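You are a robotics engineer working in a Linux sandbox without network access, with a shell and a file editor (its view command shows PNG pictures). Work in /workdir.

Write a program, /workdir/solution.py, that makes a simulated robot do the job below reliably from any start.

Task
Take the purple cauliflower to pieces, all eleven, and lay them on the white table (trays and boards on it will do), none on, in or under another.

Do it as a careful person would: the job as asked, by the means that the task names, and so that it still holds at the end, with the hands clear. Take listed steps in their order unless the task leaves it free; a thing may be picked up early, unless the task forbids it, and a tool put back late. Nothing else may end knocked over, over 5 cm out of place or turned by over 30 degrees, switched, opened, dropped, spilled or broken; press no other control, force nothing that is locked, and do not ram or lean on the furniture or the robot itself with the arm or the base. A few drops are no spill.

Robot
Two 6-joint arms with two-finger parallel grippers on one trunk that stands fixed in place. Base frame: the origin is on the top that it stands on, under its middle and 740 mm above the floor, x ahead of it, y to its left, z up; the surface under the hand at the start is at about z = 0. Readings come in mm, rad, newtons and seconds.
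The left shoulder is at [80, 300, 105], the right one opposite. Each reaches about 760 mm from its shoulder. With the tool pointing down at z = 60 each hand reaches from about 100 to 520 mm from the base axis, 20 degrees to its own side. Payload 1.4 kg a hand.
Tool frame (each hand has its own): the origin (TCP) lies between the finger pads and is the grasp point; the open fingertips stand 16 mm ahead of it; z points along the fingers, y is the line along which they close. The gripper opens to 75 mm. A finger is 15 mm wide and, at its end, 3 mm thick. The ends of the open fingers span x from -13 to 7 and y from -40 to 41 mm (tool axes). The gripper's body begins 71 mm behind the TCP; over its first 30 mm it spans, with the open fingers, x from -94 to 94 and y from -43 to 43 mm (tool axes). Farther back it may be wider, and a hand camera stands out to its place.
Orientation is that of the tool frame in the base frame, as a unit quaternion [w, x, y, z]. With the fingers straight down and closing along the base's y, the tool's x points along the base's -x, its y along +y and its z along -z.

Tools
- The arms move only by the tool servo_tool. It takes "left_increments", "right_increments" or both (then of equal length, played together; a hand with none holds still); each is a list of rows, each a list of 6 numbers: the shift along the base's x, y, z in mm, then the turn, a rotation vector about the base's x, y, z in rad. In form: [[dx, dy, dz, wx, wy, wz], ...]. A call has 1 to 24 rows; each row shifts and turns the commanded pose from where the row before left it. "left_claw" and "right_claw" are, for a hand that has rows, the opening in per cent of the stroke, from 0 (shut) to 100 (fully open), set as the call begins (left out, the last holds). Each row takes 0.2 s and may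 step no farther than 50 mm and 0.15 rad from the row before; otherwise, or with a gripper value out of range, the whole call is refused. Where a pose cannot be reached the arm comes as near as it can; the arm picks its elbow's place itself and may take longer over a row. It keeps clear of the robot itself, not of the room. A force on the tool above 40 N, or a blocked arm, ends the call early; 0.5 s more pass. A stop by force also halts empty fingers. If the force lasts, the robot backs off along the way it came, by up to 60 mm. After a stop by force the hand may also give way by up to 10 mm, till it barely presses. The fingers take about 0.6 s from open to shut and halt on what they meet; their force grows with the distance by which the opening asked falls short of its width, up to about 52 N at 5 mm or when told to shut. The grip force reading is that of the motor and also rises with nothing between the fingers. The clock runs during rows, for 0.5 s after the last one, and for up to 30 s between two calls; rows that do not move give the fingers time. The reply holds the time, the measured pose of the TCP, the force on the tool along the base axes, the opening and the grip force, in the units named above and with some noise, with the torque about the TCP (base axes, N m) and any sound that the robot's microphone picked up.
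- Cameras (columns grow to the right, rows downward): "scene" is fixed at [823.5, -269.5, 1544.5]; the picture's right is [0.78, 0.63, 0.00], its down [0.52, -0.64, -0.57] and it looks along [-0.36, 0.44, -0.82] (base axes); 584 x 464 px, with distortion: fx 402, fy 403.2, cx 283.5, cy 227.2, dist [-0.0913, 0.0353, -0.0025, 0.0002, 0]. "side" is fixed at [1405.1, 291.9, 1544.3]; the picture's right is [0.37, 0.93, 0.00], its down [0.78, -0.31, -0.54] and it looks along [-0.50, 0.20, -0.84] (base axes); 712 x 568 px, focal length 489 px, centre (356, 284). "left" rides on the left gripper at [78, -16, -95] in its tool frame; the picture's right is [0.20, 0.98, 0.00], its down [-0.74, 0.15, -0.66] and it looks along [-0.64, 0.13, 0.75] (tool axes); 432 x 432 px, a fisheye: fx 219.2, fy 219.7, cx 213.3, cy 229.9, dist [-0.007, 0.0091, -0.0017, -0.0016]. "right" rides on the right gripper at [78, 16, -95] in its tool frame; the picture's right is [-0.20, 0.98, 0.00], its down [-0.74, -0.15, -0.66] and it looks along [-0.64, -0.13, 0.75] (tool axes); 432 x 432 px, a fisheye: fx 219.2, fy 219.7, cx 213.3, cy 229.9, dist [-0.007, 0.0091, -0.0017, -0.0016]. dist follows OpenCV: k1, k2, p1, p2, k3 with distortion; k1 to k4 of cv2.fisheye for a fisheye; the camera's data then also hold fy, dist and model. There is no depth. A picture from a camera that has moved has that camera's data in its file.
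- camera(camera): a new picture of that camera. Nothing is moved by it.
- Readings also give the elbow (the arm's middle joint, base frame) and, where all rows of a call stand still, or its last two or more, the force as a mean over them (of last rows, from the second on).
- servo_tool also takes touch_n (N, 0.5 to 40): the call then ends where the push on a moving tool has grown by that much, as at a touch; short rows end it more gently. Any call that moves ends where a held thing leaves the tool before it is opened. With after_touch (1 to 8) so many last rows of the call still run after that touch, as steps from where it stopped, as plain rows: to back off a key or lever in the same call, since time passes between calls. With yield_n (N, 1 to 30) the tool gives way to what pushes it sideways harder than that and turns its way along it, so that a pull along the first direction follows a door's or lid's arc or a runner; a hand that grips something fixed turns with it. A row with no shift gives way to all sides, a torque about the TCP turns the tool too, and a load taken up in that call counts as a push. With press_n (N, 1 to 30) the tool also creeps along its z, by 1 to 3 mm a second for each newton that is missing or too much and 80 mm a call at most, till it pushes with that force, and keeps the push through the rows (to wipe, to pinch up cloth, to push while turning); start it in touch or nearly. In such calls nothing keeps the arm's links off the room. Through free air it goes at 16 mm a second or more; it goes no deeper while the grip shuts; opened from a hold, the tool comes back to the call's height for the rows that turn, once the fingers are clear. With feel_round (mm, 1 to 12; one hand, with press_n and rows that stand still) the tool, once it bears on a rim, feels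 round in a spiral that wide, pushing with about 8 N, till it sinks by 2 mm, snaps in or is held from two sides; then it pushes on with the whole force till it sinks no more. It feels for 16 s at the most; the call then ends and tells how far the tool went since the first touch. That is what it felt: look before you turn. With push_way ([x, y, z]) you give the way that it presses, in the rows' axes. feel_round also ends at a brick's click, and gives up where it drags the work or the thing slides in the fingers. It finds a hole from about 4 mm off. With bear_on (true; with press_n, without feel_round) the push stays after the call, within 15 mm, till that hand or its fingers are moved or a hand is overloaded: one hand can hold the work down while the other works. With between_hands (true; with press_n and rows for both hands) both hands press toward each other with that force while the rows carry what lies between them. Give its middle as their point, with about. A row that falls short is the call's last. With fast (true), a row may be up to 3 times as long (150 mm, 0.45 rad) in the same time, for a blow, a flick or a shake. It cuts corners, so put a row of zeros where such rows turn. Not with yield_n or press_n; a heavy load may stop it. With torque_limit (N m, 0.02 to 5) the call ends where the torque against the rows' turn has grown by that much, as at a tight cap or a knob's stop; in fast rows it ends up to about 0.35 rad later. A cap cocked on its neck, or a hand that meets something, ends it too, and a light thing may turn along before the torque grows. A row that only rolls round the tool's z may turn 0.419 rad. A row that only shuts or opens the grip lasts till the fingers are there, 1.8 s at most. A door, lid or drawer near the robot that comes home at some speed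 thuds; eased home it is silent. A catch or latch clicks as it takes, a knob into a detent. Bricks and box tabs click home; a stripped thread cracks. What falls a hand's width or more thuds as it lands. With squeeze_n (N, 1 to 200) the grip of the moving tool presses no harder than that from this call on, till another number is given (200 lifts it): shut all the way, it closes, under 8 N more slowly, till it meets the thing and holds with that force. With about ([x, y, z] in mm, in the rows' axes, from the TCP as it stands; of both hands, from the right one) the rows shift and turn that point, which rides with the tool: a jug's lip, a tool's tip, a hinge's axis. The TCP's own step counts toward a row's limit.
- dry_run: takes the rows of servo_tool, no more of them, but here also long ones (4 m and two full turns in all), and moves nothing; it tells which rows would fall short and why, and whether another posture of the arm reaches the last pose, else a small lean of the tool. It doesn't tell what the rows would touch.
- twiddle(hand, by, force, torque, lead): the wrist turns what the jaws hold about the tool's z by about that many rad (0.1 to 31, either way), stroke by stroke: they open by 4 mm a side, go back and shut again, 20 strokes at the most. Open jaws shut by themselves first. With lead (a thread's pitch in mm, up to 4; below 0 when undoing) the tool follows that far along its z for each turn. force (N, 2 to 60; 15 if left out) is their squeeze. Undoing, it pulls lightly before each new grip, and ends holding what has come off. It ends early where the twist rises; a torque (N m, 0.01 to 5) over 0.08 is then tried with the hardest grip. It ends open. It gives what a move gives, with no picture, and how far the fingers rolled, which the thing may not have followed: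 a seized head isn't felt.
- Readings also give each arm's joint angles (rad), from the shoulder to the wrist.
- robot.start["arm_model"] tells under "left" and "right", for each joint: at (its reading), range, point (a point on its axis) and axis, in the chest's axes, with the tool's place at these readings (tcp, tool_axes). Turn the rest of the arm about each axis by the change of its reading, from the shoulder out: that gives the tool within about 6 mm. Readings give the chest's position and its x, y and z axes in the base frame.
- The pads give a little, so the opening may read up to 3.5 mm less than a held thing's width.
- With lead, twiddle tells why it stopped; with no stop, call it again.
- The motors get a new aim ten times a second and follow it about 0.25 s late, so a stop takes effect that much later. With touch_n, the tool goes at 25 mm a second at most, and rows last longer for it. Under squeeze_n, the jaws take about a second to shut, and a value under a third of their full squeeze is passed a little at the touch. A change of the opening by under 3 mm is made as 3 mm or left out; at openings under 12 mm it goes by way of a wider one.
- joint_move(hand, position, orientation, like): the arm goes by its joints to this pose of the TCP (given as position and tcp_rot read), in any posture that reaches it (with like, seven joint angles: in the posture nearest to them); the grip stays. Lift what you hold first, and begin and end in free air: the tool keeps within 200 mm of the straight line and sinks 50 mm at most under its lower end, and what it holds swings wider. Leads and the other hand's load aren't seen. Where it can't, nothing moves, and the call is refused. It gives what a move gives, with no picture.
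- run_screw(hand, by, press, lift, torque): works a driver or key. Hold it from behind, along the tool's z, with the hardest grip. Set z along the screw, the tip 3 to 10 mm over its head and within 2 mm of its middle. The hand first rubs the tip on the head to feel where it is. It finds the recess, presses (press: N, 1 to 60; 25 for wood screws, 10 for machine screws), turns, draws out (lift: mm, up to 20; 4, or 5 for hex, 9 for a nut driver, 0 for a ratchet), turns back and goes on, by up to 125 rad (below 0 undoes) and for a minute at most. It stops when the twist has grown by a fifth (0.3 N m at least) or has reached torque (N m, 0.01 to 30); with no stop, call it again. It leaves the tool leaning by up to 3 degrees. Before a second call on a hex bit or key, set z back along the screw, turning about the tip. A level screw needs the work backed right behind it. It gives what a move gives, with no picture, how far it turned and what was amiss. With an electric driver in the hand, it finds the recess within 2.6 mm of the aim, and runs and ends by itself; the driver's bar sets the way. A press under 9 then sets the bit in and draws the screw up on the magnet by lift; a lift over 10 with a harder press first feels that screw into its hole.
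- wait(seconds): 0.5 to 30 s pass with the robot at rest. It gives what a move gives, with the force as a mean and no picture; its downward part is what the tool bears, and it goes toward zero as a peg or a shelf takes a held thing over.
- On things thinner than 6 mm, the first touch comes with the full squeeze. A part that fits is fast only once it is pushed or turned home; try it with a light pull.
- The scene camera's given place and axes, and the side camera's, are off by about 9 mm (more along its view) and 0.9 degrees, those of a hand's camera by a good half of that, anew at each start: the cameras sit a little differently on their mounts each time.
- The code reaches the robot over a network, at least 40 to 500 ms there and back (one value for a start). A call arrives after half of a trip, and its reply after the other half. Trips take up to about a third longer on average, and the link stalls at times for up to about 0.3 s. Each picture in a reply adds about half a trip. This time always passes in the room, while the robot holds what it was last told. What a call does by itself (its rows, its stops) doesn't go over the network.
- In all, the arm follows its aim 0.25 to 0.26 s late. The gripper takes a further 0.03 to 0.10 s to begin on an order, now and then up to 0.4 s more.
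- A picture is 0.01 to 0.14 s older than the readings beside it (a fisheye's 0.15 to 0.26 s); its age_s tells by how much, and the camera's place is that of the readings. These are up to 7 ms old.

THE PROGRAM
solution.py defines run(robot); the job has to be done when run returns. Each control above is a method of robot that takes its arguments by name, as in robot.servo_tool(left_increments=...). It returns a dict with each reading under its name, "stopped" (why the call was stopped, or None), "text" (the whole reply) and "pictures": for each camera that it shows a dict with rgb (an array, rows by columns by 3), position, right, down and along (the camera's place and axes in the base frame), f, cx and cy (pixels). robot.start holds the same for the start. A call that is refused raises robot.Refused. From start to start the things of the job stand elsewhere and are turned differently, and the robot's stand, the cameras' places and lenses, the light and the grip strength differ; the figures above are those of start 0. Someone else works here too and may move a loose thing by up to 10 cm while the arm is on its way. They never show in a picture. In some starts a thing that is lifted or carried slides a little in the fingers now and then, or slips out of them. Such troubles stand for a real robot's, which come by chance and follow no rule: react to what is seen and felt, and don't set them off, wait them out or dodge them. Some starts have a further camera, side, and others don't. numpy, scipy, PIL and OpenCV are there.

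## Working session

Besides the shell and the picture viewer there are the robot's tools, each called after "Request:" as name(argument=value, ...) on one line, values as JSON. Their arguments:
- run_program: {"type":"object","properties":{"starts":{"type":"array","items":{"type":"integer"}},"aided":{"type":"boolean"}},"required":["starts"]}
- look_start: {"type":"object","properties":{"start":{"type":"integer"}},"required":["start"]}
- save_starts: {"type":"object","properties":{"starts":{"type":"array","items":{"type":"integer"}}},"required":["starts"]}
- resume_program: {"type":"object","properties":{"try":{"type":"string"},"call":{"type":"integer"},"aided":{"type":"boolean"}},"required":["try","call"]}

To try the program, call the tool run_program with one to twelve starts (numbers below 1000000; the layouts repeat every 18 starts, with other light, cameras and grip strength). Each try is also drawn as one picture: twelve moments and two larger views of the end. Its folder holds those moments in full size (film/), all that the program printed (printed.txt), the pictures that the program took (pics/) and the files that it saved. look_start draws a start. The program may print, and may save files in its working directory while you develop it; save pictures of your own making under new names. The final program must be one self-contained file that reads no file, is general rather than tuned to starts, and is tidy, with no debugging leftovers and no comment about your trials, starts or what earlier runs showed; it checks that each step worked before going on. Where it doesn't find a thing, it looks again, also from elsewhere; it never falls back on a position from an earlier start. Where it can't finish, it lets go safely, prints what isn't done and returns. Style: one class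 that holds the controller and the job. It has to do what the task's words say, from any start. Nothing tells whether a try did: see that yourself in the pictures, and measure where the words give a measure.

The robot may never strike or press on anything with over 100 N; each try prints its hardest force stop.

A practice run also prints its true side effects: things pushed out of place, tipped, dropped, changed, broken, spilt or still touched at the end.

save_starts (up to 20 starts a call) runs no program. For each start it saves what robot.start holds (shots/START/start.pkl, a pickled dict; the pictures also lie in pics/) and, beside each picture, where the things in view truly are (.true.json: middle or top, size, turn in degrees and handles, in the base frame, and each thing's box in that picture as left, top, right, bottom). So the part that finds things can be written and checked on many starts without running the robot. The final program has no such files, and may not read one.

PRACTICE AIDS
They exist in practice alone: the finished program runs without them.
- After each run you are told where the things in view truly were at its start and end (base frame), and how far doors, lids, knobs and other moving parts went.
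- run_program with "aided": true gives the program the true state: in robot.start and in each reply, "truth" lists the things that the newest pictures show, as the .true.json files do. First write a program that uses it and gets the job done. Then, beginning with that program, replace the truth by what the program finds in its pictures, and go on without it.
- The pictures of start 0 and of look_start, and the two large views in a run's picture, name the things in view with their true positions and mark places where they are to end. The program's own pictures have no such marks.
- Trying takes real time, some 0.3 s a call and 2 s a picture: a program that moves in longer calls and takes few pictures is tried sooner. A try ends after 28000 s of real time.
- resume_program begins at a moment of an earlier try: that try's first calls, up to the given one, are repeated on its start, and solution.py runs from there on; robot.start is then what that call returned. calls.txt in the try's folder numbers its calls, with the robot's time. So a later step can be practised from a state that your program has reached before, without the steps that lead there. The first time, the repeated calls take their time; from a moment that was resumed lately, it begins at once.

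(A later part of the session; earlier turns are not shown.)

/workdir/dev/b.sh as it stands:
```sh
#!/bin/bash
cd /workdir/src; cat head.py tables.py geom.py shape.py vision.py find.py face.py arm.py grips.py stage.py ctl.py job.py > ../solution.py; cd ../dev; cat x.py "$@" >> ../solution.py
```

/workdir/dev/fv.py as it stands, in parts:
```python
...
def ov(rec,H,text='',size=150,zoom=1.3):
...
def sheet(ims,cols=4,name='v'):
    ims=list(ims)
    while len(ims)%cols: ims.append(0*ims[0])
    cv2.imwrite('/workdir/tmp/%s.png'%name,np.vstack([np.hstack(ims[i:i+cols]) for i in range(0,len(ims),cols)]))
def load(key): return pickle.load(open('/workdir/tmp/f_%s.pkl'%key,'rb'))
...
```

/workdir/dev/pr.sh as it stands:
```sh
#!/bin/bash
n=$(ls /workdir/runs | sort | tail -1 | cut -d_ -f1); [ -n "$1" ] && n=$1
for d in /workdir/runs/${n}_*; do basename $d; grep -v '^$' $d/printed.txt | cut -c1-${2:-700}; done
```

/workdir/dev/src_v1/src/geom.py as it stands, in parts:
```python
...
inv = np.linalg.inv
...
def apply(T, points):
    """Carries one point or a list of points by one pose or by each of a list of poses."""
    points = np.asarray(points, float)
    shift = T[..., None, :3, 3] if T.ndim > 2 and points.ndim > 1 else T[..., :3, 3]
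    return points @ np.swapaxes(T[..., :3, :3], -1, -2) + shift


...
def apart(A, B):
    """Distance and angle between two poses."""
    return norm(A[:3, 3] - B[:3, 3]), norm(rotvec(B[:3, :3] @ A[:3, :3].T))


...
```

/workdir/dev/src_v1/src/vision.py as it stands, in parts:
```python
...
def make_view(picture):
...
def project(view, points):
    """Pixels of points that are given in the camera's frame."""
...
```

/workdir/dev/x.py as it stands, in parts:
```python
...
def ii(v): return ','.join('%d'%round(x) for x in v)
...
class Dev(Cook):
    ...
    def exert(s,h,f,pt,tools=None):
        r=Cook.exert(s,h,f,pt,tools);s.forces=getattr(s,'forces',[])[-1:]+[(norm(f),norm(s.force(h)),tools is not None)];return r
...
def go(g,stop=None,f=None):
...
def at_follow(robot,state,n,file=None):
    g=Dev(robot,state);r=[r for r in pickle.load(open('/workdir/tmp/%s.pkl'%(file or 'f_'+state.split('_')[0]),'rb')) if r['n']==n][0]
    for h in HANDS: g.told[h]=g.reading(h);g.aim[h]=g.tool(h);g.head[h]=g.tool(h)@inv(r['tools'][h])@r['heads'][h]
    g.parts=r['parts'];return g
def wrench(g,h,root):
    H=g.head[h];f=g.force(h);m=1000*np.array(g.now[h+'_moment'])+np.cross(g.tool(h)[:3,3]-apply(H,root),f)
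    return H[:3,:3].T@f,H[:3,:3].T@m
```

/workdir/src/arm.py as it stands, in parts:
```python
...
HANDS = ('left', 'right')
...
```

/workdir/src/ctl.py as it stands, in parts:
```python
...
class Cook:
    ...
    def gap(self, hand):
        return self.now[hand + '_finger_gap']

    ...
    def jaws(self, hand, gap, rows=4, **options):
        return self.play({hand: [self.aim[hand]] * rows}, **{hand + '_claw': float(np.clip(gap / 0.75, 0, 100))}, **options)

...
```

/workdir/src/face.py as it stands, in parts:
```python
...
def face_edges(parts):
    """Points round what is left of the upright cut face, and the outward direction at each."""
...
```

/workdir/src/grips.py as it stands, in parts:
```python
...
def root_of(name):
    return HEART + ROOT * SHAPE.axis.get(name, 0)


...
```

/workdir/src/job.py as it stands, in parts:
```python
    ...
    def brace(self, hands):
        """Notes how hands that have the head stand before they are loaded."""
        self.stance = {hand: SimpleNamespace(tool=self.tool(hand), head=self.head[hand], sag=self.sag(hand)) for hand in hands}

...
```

View /workdir/tmp/v.png

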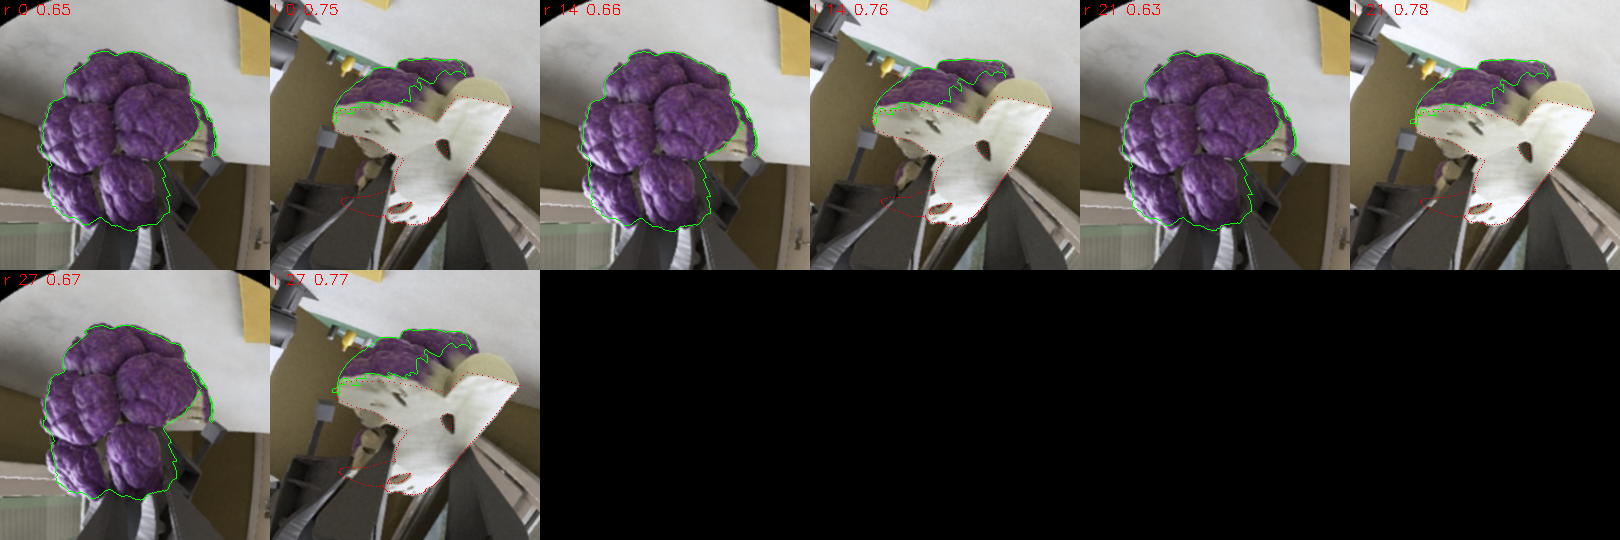

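```bash
cd /workdir; cat > dev/f3.py <<'E'
TAG='d'
def run(robot):
    g=at_follow(robot,'d8455_192',214,'keep_d8455');root=root_of('B');VERB[0]=1
    def f():
        g.brace(HANDS)
        for F in ([0,15,0],[0,-15,0],[0,0,0],[15,0,0],[0,0,0],[0,0,14],[8,0,21],[8,0,24],[8,0,27],[0,0,10]):
            g.exert('right',np.array(F,float),root);print('\nF',F,end=' ')
            for h in HANDS: print(h[0],*map(ii,wrench(g,h,root)),'g%.1f'%g.gap(h),end=' | ')
            if g.pops>3: break
        g.jaws('right',0,6,squeeze_n=52);print(g.gap('right'),g.now['right_gripper_force'],g.pops)
    go(g,f=f)
E
bash dev/b.sh f3.py
```

```text
(no output)
```

Request:
resume_program(try="126_start22", call=214)

```text
start 22: the program ran to its end; ended at 483 s after 11 calls; force stops 0; side effects: floret p2 broken; cf core is still touched; floret p2 is still touched; picture: runs/130_start22/film.png
truly, at the start (base frame, mm): white table top [345.0, -31.0, 0.0], turned 90.0 degrees; purple cauliflower middle [179.0, -9.0, 31.0], turned 85.0 degrees; purple floret middle [181.0, 16.0, 71.0], turned 85.0 degrees; purple floret middle [186.0, -12.0, 67.0], turned 85.0 degrees; purple floret middle [213.0, -13.0, 38.0], turned 85.0 degrees; purple floret middle [180.0, -29.0, 55.0], turned 85.0 degrees; purple floret middle [199.0, -30.0, 35.0], turned 85.0 degrees; yellow parts board middle [198.0, 10.0, 6.0], turned -95.0 degrees
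truly, at the end (base frame, mm): white table top [345.0, -31.0, 0.0], turned 90.0 degrees; purple cauliflower middle [429.0, 62.0, 92.0], turned -77.0 degrees; purple floret middle [442.0, 11.0, 124.0], turned -77.0 degrees; purple floret middle [316.0, 33.0, 171.0], turned -67.0 degrees; purple floret middle [435.0, 8.0, 98.0], turned -77.0 degrees; purple floret middle [121.0, -60.0, 24.0], turned 53.0 degrees; purple floret middle [408.0, 23.0, 91.0], turned -77.0 degrees; purple floret middle [429.0, 21.0, 72.0], turned -77.0 degrees; purple floret middle [430.0, -254.0, 20.0], turned -80.0 degrees; purple floret middle [419.0, 44.0, 64.0], turned -77.0 degrees; purple floret middle [402.0, 74.0, 83.0], turned -77.0 degrees; purple floret middle [420.0, 66.0, 64.0], turned -77.0 degrees; yellow parts board middle [198.0, 10.0, 6.0], turned -95.0 degrees
```

```bash
cd /workdir; bash dev/pr.sh "" 400
```

```text
130_start22
key d8455r
F [0, 15, 0] l -2,12,-1 -528,-164,65 g36.0 | r 1,-15,1 576,152,-105 g27.1 | 
F [0, -15, 0] l -3,-13,0 496,126,127 g36.0 | r 1,11,0 -457,-190,-120 g26.9 | 
F [0, 0, 0] l -1,0,0 265,182,161 g36.0 | r -1,-1,0 -276,-233,-224 g26.9 | 
F [15, 0, 0] l 12,0,-2 94,160,138 g36.0 | r -13,-1,0 -199,-88,-128 g27.3 | 
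F [0, 0, 0] l -1,0,-1 108,62,4 g36.0 | r 0,-1,-1 -79,-33,44 g27.1 | 
F [0, 0, 14] l -2,1,12 -86,-42,-7 g36.0 | r 1,-2,-12 195,80,-29 g27.3 | 
F [8, 0, 21] l 5,2,18 -101,-15,29 g36.0 | r -5,-3,-19 236,131,-88 g27.2 | <pop> | 
F [8, 0, 24] l -1,-1,-1 -41,-18,4 g35.9 | r -1,-1,0 268,-167,16 g26.9 | 
F [8, 0, 27] l -1,-1,0 -45,17,-5 g35.9 | r -1,0,-1 28,-114,58 g26.9 | 
F [0, 0, 10] l -2,-2,-1 72,-23,32 g35.9 | r 0,1,0 -95,77,10 g26.9 | 22.2 41.2 3
END @203 t482 cpu0 ABCEFHIJK
```

```bash
cd /workdir; sed -i "/squeeze_n=52/d" dev/f3.py; bash dev/b.sh f3.py
```

```text
(no output)
```

Request:
resume_program(try="126_start22", call=214)

```text
start 22: the program ran to its end; ended at 481 s after 10 calls; force stops 0; side effects: cf core is still touched; floret p2 is still touched; picture: runs/131_start22/film.png
truly, at the start (base frame, mm): white table top [345.0, -31.0, 0.0], turned 90.0 degrees; purple cauliflower middle [179.0, -9.0, 31.0], turned 85.0 degrees; purple floret middle [181.0, 16.0, 71.0], turned 85.0 degrees; purple floret middle [186.0, -12.0, 67.0], turned 85.0 degrees; purple floret middle [213.0, -13.0, 38.0], turned 85.0 degrees; purple floret middle [180.0, -29.0, 55.0], turned 85.0 degrees; purple floret middle [199.0, -30.0, 35.0], turned 85.0 degrees; yellow parts board middle [198.0, 10.0, 6.0], turned -95.0 degrees
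truly, at the end (base frame, mm): white table top [345.0, -31.0, 0.0], turned 90.0 degrees; purple cauliflower middle [429.0, 63.0, 90.0], turned -76.0 degrees; purple floret middle [443.0, 12.0, 122.0], turned -76.0 degrees; purple floret middle [315.0, 33.0, 172.0], turned -68.0 degrees; purple floret middle [435.0, 8.0, 96.0], turned -76.0 degrees; purple floret middle [121.0, -60.0, 24.0], turned 53.0 degrees; purple floret middle [408.0, 23.0, 89.0], turned -76.0 degrees; purple floret middle [429.0, 22.0, 70.0], turned -76.0 degrees; purple floret middle [430.0, -254.0, 20.0], turned -80.0 degrees; purple floret middle [419.0, 45.0, 62.0], turned -76.0 degrees; purple floret middle [402.0, 75.0, 81.0], turned -76.0 degrees; purple floret middle [420.0, 67.0, 62.0], turned -76.0 degrees; yellow parts board middle [198.0, 10.0, 6.0], turned -95.0 degrees
```

```bash
cd /workdir; cat > dev/f3.py <<'E'
TAG='d'
def run(robot):
    g=at_follow(robot,'d8455_192',214,'keep_d8455');root=root_of('B');VERB[0]=1
    def f():
        for s in (30,34,38): g.jaws('right',0,10,squeeze_n=s);print(s,g.gap('right'),g.now['right_gripper_force'],g.pops)
    go(g,f=f)
E
bash dev/b.sh f3.py
```

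```text
(no output)
```

Request:
resume_program(try="126_start22", call=214)

```text
start 22: the program ran to its end; ended at 470 s after 3 calls; force stops 0; side effects: cf core is still touched; floret p2 is still touched; picture: runs/132_start22/film.png
truly, at the start (base frame, mm): white table top [345.0, -31.0, 0.0], turned 90.0 degrees; purple cauliflower middle [179.0, -9.0, 31.0], turned 85.0 degrees; purple floret middle [181.0, 16.0, 71.0], turned 85.0 degrees; purple floret middle [186.0, -12.0, 67.0], turned 85.0 degrees; purple floret middle [213.0, -13.0, 38.0], turned 85.0 degrees; purple floret middle [180.0, -29.0, 55.0], turned 85.0 degrees; purple floret middle [199.0, -30.0, 35.0], turned 85.0 degrees; yellow parts board middle [198.0, 10.0, 6.0], turned -95.0 degrees
truly, at the end (base frame, mm): white table top [345.0, -31.0, 0.0], turned 90.0 degrees; purple cauliflower middle [378.0, 37.0, 124.0], turned -68.0 degrees; purple floret middle [396.0, -2.0, 168.0], turned -68.0 degrees; purple floret middle [368.0, 3.0, 167.0], turned -68.0 degrees; purple floret middle [385.0, -13.0, 146.0], turned -68.0 degrees; purple floret middle [121.0, -60.0, 24.0], turned 53.0 degrees; purple floret middle [358.0, 0.0, 137.0], turned -68.0 degrees; purple floret middle [376.0, -9.0, 118.0], turned -68.0 degrees; purple floret middle [430.0, -254.0, 20.0], turned -80.0 degrees; purple floret middle [365.0, 11.0, 104.0], turned -68.0 degrees; purple floret middle [351.0, 46.0, 114.0], turned -68.0 degrees; purple floret middle [366.0, 32.0, 97.0], turned -68.0 degrees; yellow parts board middle [198.0, 10.0, 6.0], turned -95.0 degrees
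```

```bash
cd /workdir; bash dev/pr.sh "" 400
```

```text
132_start22
key d8455r
30 26.5 26.4 2
34 25.6 30.7 2
38 25.0 32.1 2
END @195 t470 cpu0 ABCEFHIJK
```

```bash
cd /workdir; mkdir -p tmp/b126; for k in 6440 6696 6819 5126 8455 5693 6189 5602 6144 9359 4897 7966; do cp tmp/f_d$k.pkl tmp/b126/; done; cp tmp/keep_d8455.pkl tmp/b126/f_d8455.pkl
cat > dev/t24.py <<'E'
exec(open('dev/fv.py').read().split("if __name__=='__main__':\n    F=load")[0])
ims=[]
for a in sys.argv[1:]:
    key,n=a.split(':');r=[r for r in load(key) if r['n']>=int(n)][0]
    ims+=[ov(r,r[w],'%s %s %.2f'%(key,w,r['score']),size=95,zoom=2.1) for w in ('old','new')]
sheet(ims,4)
E
python - <<'E'
exec(open('dev/fv.py').read().split("if __name__=='__main__':\n    F=load")[0])
for k in ('d4897','d6144','d6696'):
    print(k,[(r['n'],ii(apply(inv(r['old'])@r['new'],[20,-30,30])-[20,-30,30])) for r in load(k) if r['h']=='left' and r['a'][0][0]==5 and apart(r['old'],r['new'])[0]>5])
E
```

```text
d4897 [(223, '-6,2,0'), (233, '13,-4,-1'), (255, '-5,3,3'), (277, '5,-4,-2'), (291, '-1,3,7'), (313, '4,0,1'), (323, '2,-2,-2'), (454, '1,1,-4')]
d6144 [(223, '-8,4,2'), (233, '-7,4,3')]
d6696 [(146, '3,-3,0'), (167, '5,-2,0'), (216, '-6,5,3'), (227, '9,-5,-3')]
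```

```bash
cd /workdir; python dev/t24.py d4897:223 d4897:233 d4897:291 d6696:216 d6696:227 d6144:233
```

```text
(no output)
```

View /workdir/tmp/v.png

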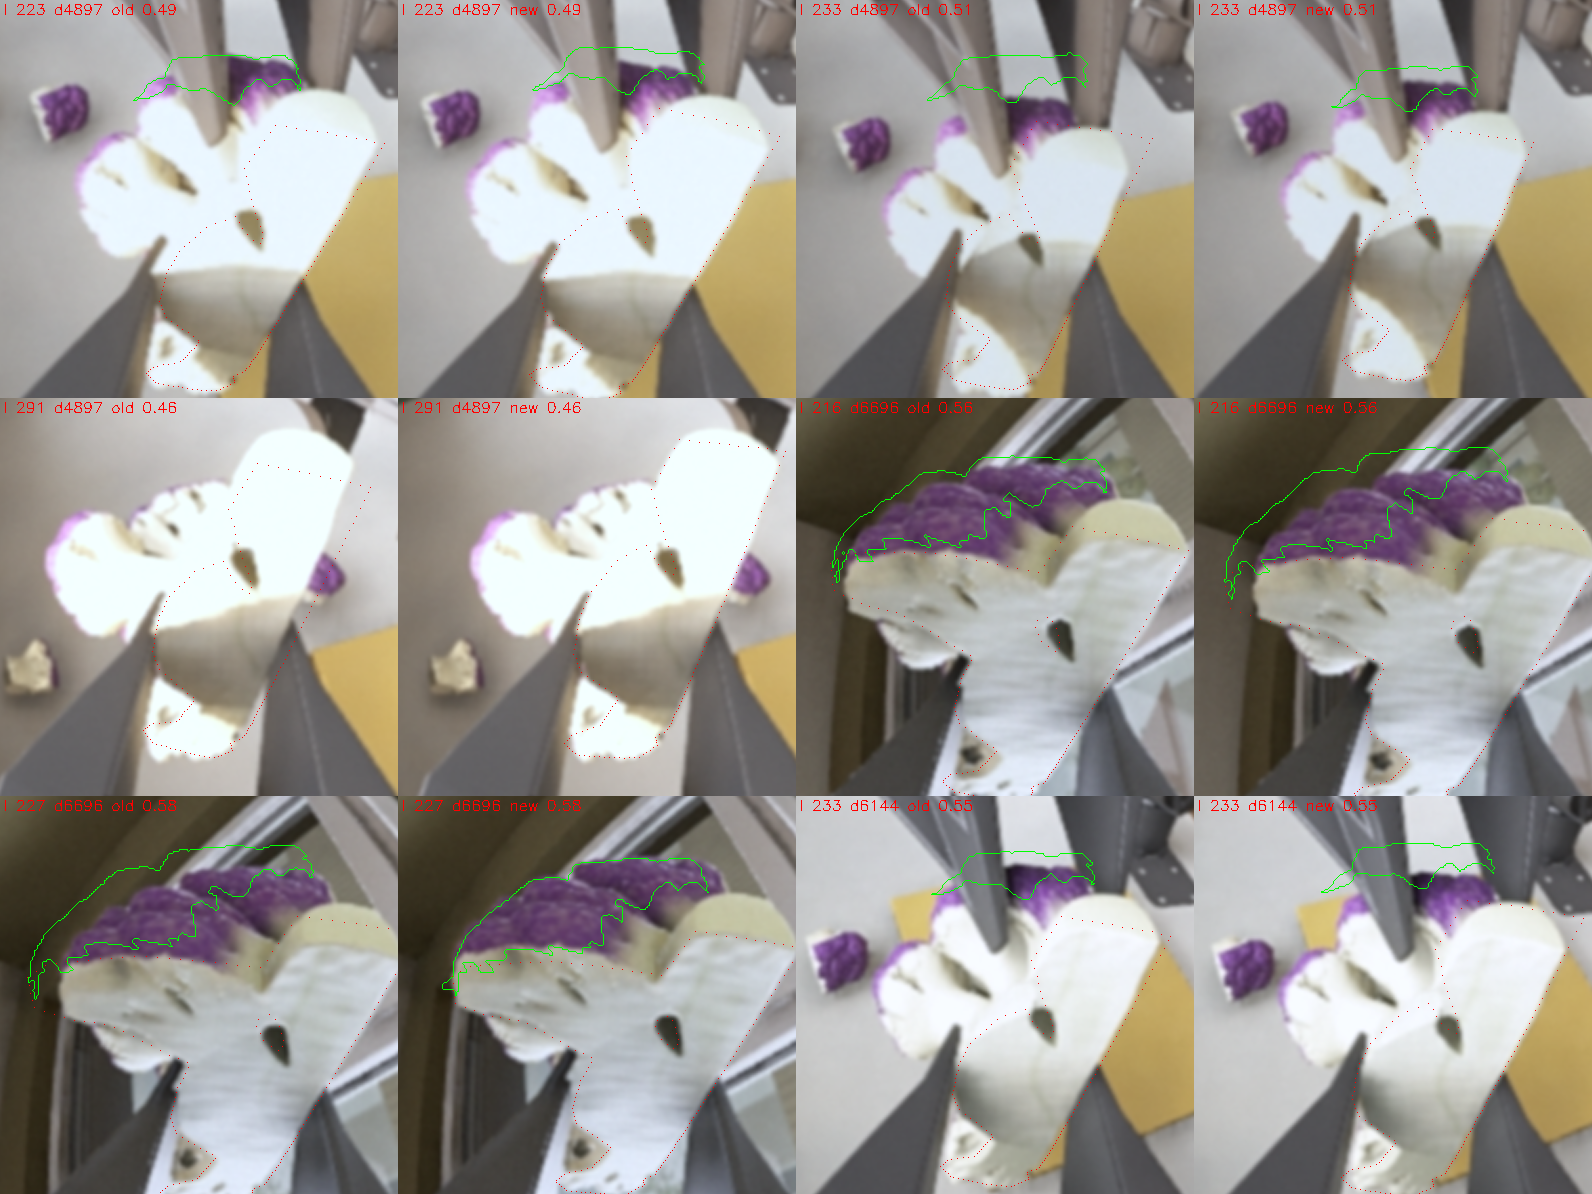

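```bash
cd /workdir; cat > dev/t25.py <<'E'
exec(open('dev/fv.py').read().split("if __name__=='__main__':\n    F=load")[0])
import glob
R=[]
for f in sorted(glob.glob('tmp/b126/*.pkl')):
    for r in pickle.load(open(f,'rb')):
        r['key']=f[-9:-4];c=apply(inv(r['new']),r['cam'][:3,3]);r['eye']=c
        if c[1]>30 and r['score']>0.72: R.append(r)
print(len(R))
def rect(r,plane):
    view=make_view(r['pic']);T=inv(r['cam'])@r['new']
    if plane=='face':
        x,z=np.meshgrid(np.arange(-60,20,.2),np.arange(45,-10,-.2));P=np.stack([x,0*x,z],-1)
    else:
        y,z=np.meshgrid(np.arange(10,-40,-.2),np.arange(45,-10,-.2));P=np.stack([-47+z/11,y,z],-1)
    px=project(view,apply(T,P.reshape(-1,3))).reshape(*P.shape[:2],2).astype(np.float32)
    return cv2.remap(view.soft,px[...,0],px[...,1],1)
rows=[]
for sel in (lambda r:'I' in r['parts'] and r['eye'][0]<-50,lambda r:'I' not in r['parts'] and r['eye'][0]<-50,lambda r:'I' not in r['parts'] and r['eye'][0]>0):
    S=[r for r in R if sel(r)];print(len(S),ii(np.mean([r['eye'] for r in S],0)))
    a=np.mean([rect(r,'face') for r in S],0)[...,::-1].copy();b=np.mean([rect(r,'cap') for r in S],0)[...,::-1].copy()
    for x in range(0,400,50):
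        for z in range(25,275,50): cv2.circle(a,(x,z),1,(255,0,0),-1);cv2.circle(b,(x,z),1,(255,0,0),-1)
    for q in face_edges(S[0]['parts'])[0]: cv2.circle(a,(int((q[0]+60)*5),int((45-q[2])*5)),1,(0,0,255),-1)
    rows.append(np.hstack([a,b]))
cv2.imwrite('tmp/v.png',cv2.resize(np.vstack(rows).clip(0,255).astype(np.uint8),None,fx=1.3,fy=1.3))
E
python dev/t25.py
```

```text
62
27 -97,86,37
7 -94,72,50
25 124,68,41
```

View /workdir/tmp/v.png

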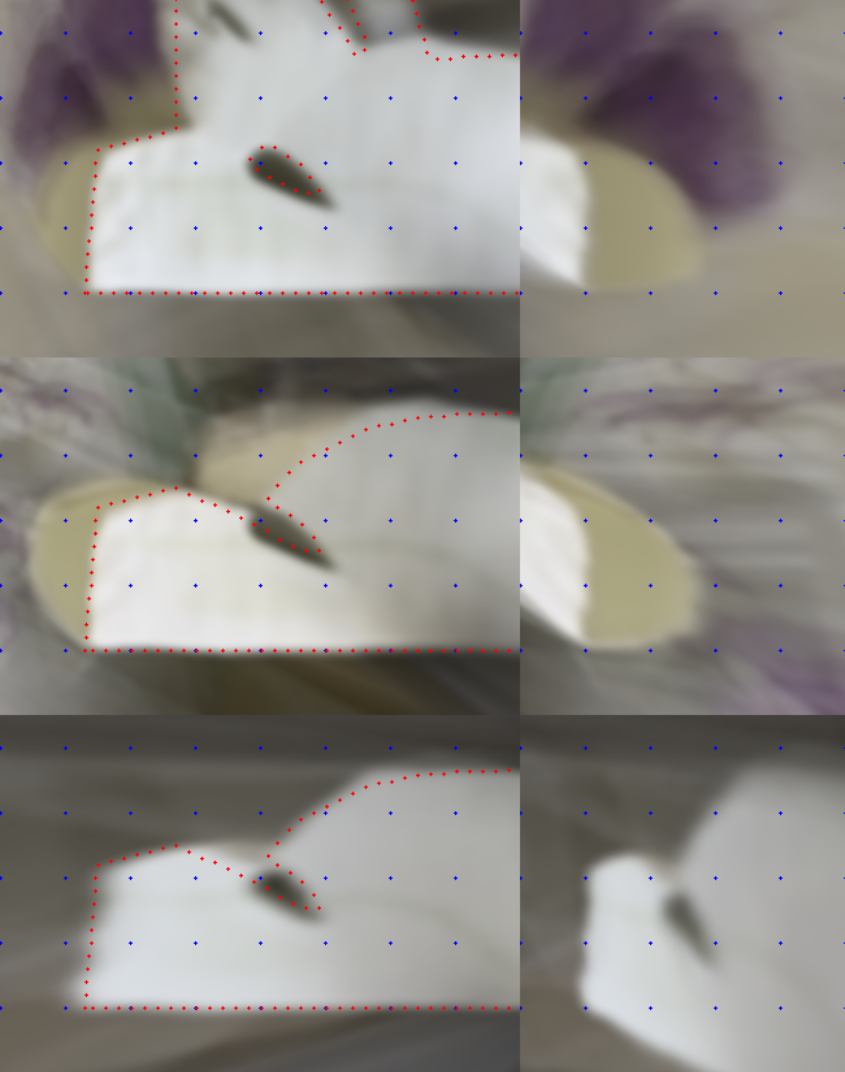

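```bash
cd /workdir; wc -l src/*.py; cat src/head.py src/geom.py src/shape.py; cat dev/final.sh dev/b.sh dev/f2.py
```

```text
  137 src/arm.py
  324 src/ctl.py
   67 src/face.py
  129 src/find.py
   74 src/geom.py
   78 src/grips.py
   13 src/head.py
  476 src/job.py
    4 src/run.py
   95 src/shape.py
   49 src/stage.py
   99 src/tables.py
  183 src/vision.py
 1728 total
"""Takes the purple cauliflower to pieces and lays them apart on the table."""
import functools
import itertools
from types import SimpleNamespace

import cv2
import numpy as np
from scipy import ndimage
from scipy.optimize import least_squares
from scipy.spatial import ConvexHull, cKDTree
from scipy.spatial.distance import cdist
from scipy.spatial.transform import Rotation



# ---------------------------------------------------------------- geometry

X, Y, Z = np.eye(3)
inv = np.linalg.inv
norm = np.linalg.norm


def unit(v):
    v = np.asarray(v, float)
    return v / (norm(v, axis=-1, keepdims=True) + 1e-12)


def dot(a, b):
    return (a * b).sum(-1)


def rot(vector):
    return Rotation.from_rotvec(vector).as_matrix()


def rotvec(matrix):
    return Rotation.from_matrix(matrix[..., :3, :3]).as_rotvec()


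def pose(position=(0, 0, 0), axes=np.eye(3)):
    T = np.zeros(np.broadcast_shapes(np.shape(position)[:-1], np.shape(axes)[:-2]) + (4, 4))
    T[..., :3, :3], T[..., :3, 3], T[..., 3, 3] = axes, position, 1
    return T


def frame(z, y):
    """Axes with the given z, and y as near to the given one as can be."""
    z = unit(z)
    y = unit(y - z * dot(y, z)[..., None])
    return np.stack([np.cross(y, z), y, z + 0 * y], -1)


def square(axes):
    u, _, v = np.linalg.svd(np.asarray(axes, float))
    return u @ v


def apply(T, points):
    """Carries one point or a list of points by one pose or by each of a list of poses."""
    points = np.asarray(points, float)
    shift = T[..., None, :3, 3] if T.ndim > 2 and points.ndim > 1 else T[..., :3, 3]
    return points @ np.swapaxes(T[..., :3, :3], -1, -2) + shift


def about(point, turn):
    """The motion that turns round a point by a rotation vector."""
    R = rot(turn)
    return pose(point - R @ point, R)


def shifted(T, A, B):
    """A pose shifted and turned on the spot by as much as it takes from A to B."""
    return pose(T[:3, 3] + B[:3, 3] - A[:3, 3], square(B[:3, :3] @ A[:3, :3].T @ T[:3, :3]))


def between(A, B, share):
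    turn = rotvec(B[:3, :3] @ A[:3, :3].T)
    return pose(A[:3, 3] + share * (B[:3, 3] - A[:3, 3]), rot(share * turn) @ A[:3, :3])


def apart(A, B):
    """Distance and angle between two poses."""
    return norm(A[:3, 3] - B[:3, 3]), norm(rotvec(B[:3, :3] @ A[:3, :3].T))


def back(T, distance):
    return T @ pose(-distance * Z)


# ---------------------------------------------------------------- the cauliflower's shape
# Its frame: x from the stem to the tip along the edge where the two cut faces meet, z up the upright cut face, and the
# florets on the side of -y. Each floret is a cone from the heart, cut off at its root.

HEART = np.array([10.0, 0, 0])
ROOT = 35.5
CORNERS = dict(
    tip=(0, 45), AB=(31, 90), BD=(61.3, 90), DG=(95.2, 90), GI=(112.2, 90), Is=(142, 90),
    AC=(30.7, 0), CF=(63.4, 0), FH=(95.2, 0), HJ=(114.5, 0), Js=(142, 0), IJ=(141, 46.6),
    ABC=(37.5, 45), BCE=(55.5, 44.1), BDE=(65.2, 60.6), CEF=(64.9, 28.8), DEG=(85.9, 59.1), EFH=(84.5, 32.5),
    EGH=(95.1, 46.5), GHIJ=(111.6, 45.8))
OUTLINES = dict(
    A='tip AB ABC AC', B='AB BD BDE BCE ABC', C='AC CF CEF BCE ABC', D='BD DG DEG BDE', E='BCE BDE DEG EGH EFH CEF',
    F='CF FH EFH CEF', G='DG GI GHIJ EGH DEG', H='FH HJ GHIJ EGH EFH', I='GI Is IJ GHIJ', J='HJ Js IJ GHIJ')
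FLORETS = ''.join(OUTLINES)
CORE, STEM = 'K', 'S'  # the stem is the core's free end
# What each part shows on the upright cut face, as corners x, z.
FACE = dict(
    K=[-47, 0, -45, 22, -33, 25, -22.5, 20, -15, 16, -9, 14, -14, 20, -19, 23, -14, 29, -4, 34, 6, 36, 20, 36.5, 28, 34,
       41, 21, 45, 0],
    I=[-33, 25, -33, 45, -30, 63, -27, 67, -19, 67, -16, 60, -15, 52, -10, 44, -6, 38, -4, 34, -14, 29, -19, 23, -22.5, 20],
    G=[-4, 34, -4, 39, -8, 49, -16, 60, -19, 67, -14, 78, -4, 83, 1.5, 79, 1, 68, 1, 56, 4, 43, 6, 36],
    D=[6, 36, 5, 43, 7, 58, 1, 68, 1.5, 79, 9, 83, 16, 88, 30, 82, 41, 80, 45, 72, 44.5, 62, 34, 55, 28, 38, 28, 34, 20, 36.5],
    B=[28, 34, 28, 38, 41, 51, 44.5, 62, 48, 68, 55, 70, 62, 66, 73, 49, 72, 40, 65, 34.5, 54, 34, 46, 29, 41, 21],
    A=[41, 21, 58, 25, 65, 34.5, 72, 37, 81, 32, 83, 14, 82, 7, 72, 2, 66, 4, 61, 0.5, 45, 0])
BOARD = np.array([120.0, 100.0, 12.0])  # half its length, half its width, and its thickness


def direction(polar, round_x):
    a, b = np.radians(polar), np.radians(round_x)
    return np.stack([np.cos(a), -np.sin(a) * np.cos(b), np.sin(a) * np.sin(b)], -1)


SPHERE = direction(np.degrees(np.arccos(1 - np.arange(0.5, 150) / 75)), np.arange(0.5, 150) * 137.508)


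def corner(name):
    return direction(*CORNERS[name])


def convex(points):
    """A convex body by its outermost points in evenly spread directions."""
    points = points[np.unique((points @ SPHERE.T).argmax(0))]
    return SimpleNamespace(points=points, planes=ConvexHull(points).equations, middle=points.mean(0))


def build_shape():
    radius = np.array([[int(row[i:i + 2]) for i in range(0, len(row), 2)] for row in RADIUS.split()], float)
    shade = np.array([[-1 if c == '.' else int(c) for c in row] for row in SHADE.split()])
    rows, columns = np.indices((shade.shape[0] + 1, shade.shape[1] + 1))
    radius = ndimage.map_coordinates(radius, [rows / 2, columns / 2], order=3, mode='nearest')
    ways = direction(columns * 1.5, 90 - rows * 1.5)
    nodes = HEART + ways * radius[..., None]
    smooth = ways * ndimage.gaussian_filter(radius, 1.2)[..., None]
    normals = unit(np.cross(np.gradient(smooth, axis=1), np.gradient(smooth, axis=0)))
    normals *= np.sign((normals * ways).sum(-1, keepdims=True))
    index = rows * rows.shape[1] + columns
    quads = np.stack([index[:-1, :-1], index[:-1, 1:], index[1:, 1:], index[1:, :-1]], -1).reshape(-1, 4)
    nodes = nodes.reshape(-1, 3)
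    cells, normals = nodes[quads].mean(1), unit(normals.reshape(-1, 3)[quads].mean(1))
    depth, axis, roots = [], {}, {}
    for name, outline in OUTLINES.items():
        ring = np.array([corner(c) for c in outline.split()])
        walls = unit(np.cross(ring, np.roll(ring, 1, 0)))
        depth.append((unit(cells - HEART) @ walls.T * np.sign(walls @ ring.mean(0))).min(1))
        axis[name] = unit(np.average(unit(cells - HEART), 0, (depth[-1] > 0) * norm(cells[:, 1:], axis=1)))
        roots[name] = HEART + ring * (ROOT / (ring @ axis[name]))[:, None]
    owner = np.array(list(FLORETS))[np.argmax(depth, 0)]
    bodies = {name: convex(np.vstack([cells[(owner == name) & (np.max(depth, 0) > 0)], roots[name]]))
              for name in FLORETS}
    stem = np.vstack([-46 * X + 23 * direction(np.full(5, 90), np.linspace(0, 90, 5)), -46 * X])
    bodies[CORE] = convex(np.vstack([stem, *roots.values()]))
    purple = shade.ravel() >= 0
    return SimpleNamespace(nodes=nodes, quads=quads[purple], cells=cells[purple], normals=normals[purple],
                           shade=0.1 * shade.ravel()[purple], owner=owner[purple], axis=axis, bodies=bodies)


SHAPE = build_shape()


def distance_to(body, points):
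    """How far points lie outside a convex body; below 0 inside."""
    return (points @ body.planes[:, :3].T + body.planes[:, 3]).max(-1)


def hidden_by(body, points, eye):
    """Which points have the body between them and the eye."""
    at_point = points @ body.planes[:, :3].T + body.planes[:, 3] + 1.0
    at_eye = body.planes[:, :3] @ eye + body.planes[:, 3] + 1.0
    share = at_point / (at_point - at_eye + 1e-9)
    enter = np.where(at_point > at_eye, share, 0).max(1)
    leave = np.where(at_point > at_eye, 1, share).min(1)
    return enter < leave
#!/bin/bash
cd /workdir/src; cat head.py tables.py geom.py shape.py vision.py find.py face.py arm.py grips.py stage.py ctl.py job.py run.py > ../solution.py
#!/bin/bash
cd /workdir/src; cat head.py tables.py geom.py shape.py vision.py find.py face.py arm.py grips.py stage.py ctl.py job.py > ../solution.py; cd ../dev; cat x.py "$@" >> ../solution.py
TAG='d'
def run(robot):
    VERB[0]=0;g=Dev(robot);go(g,lambda s:sum(s.failures.values())>7)
```

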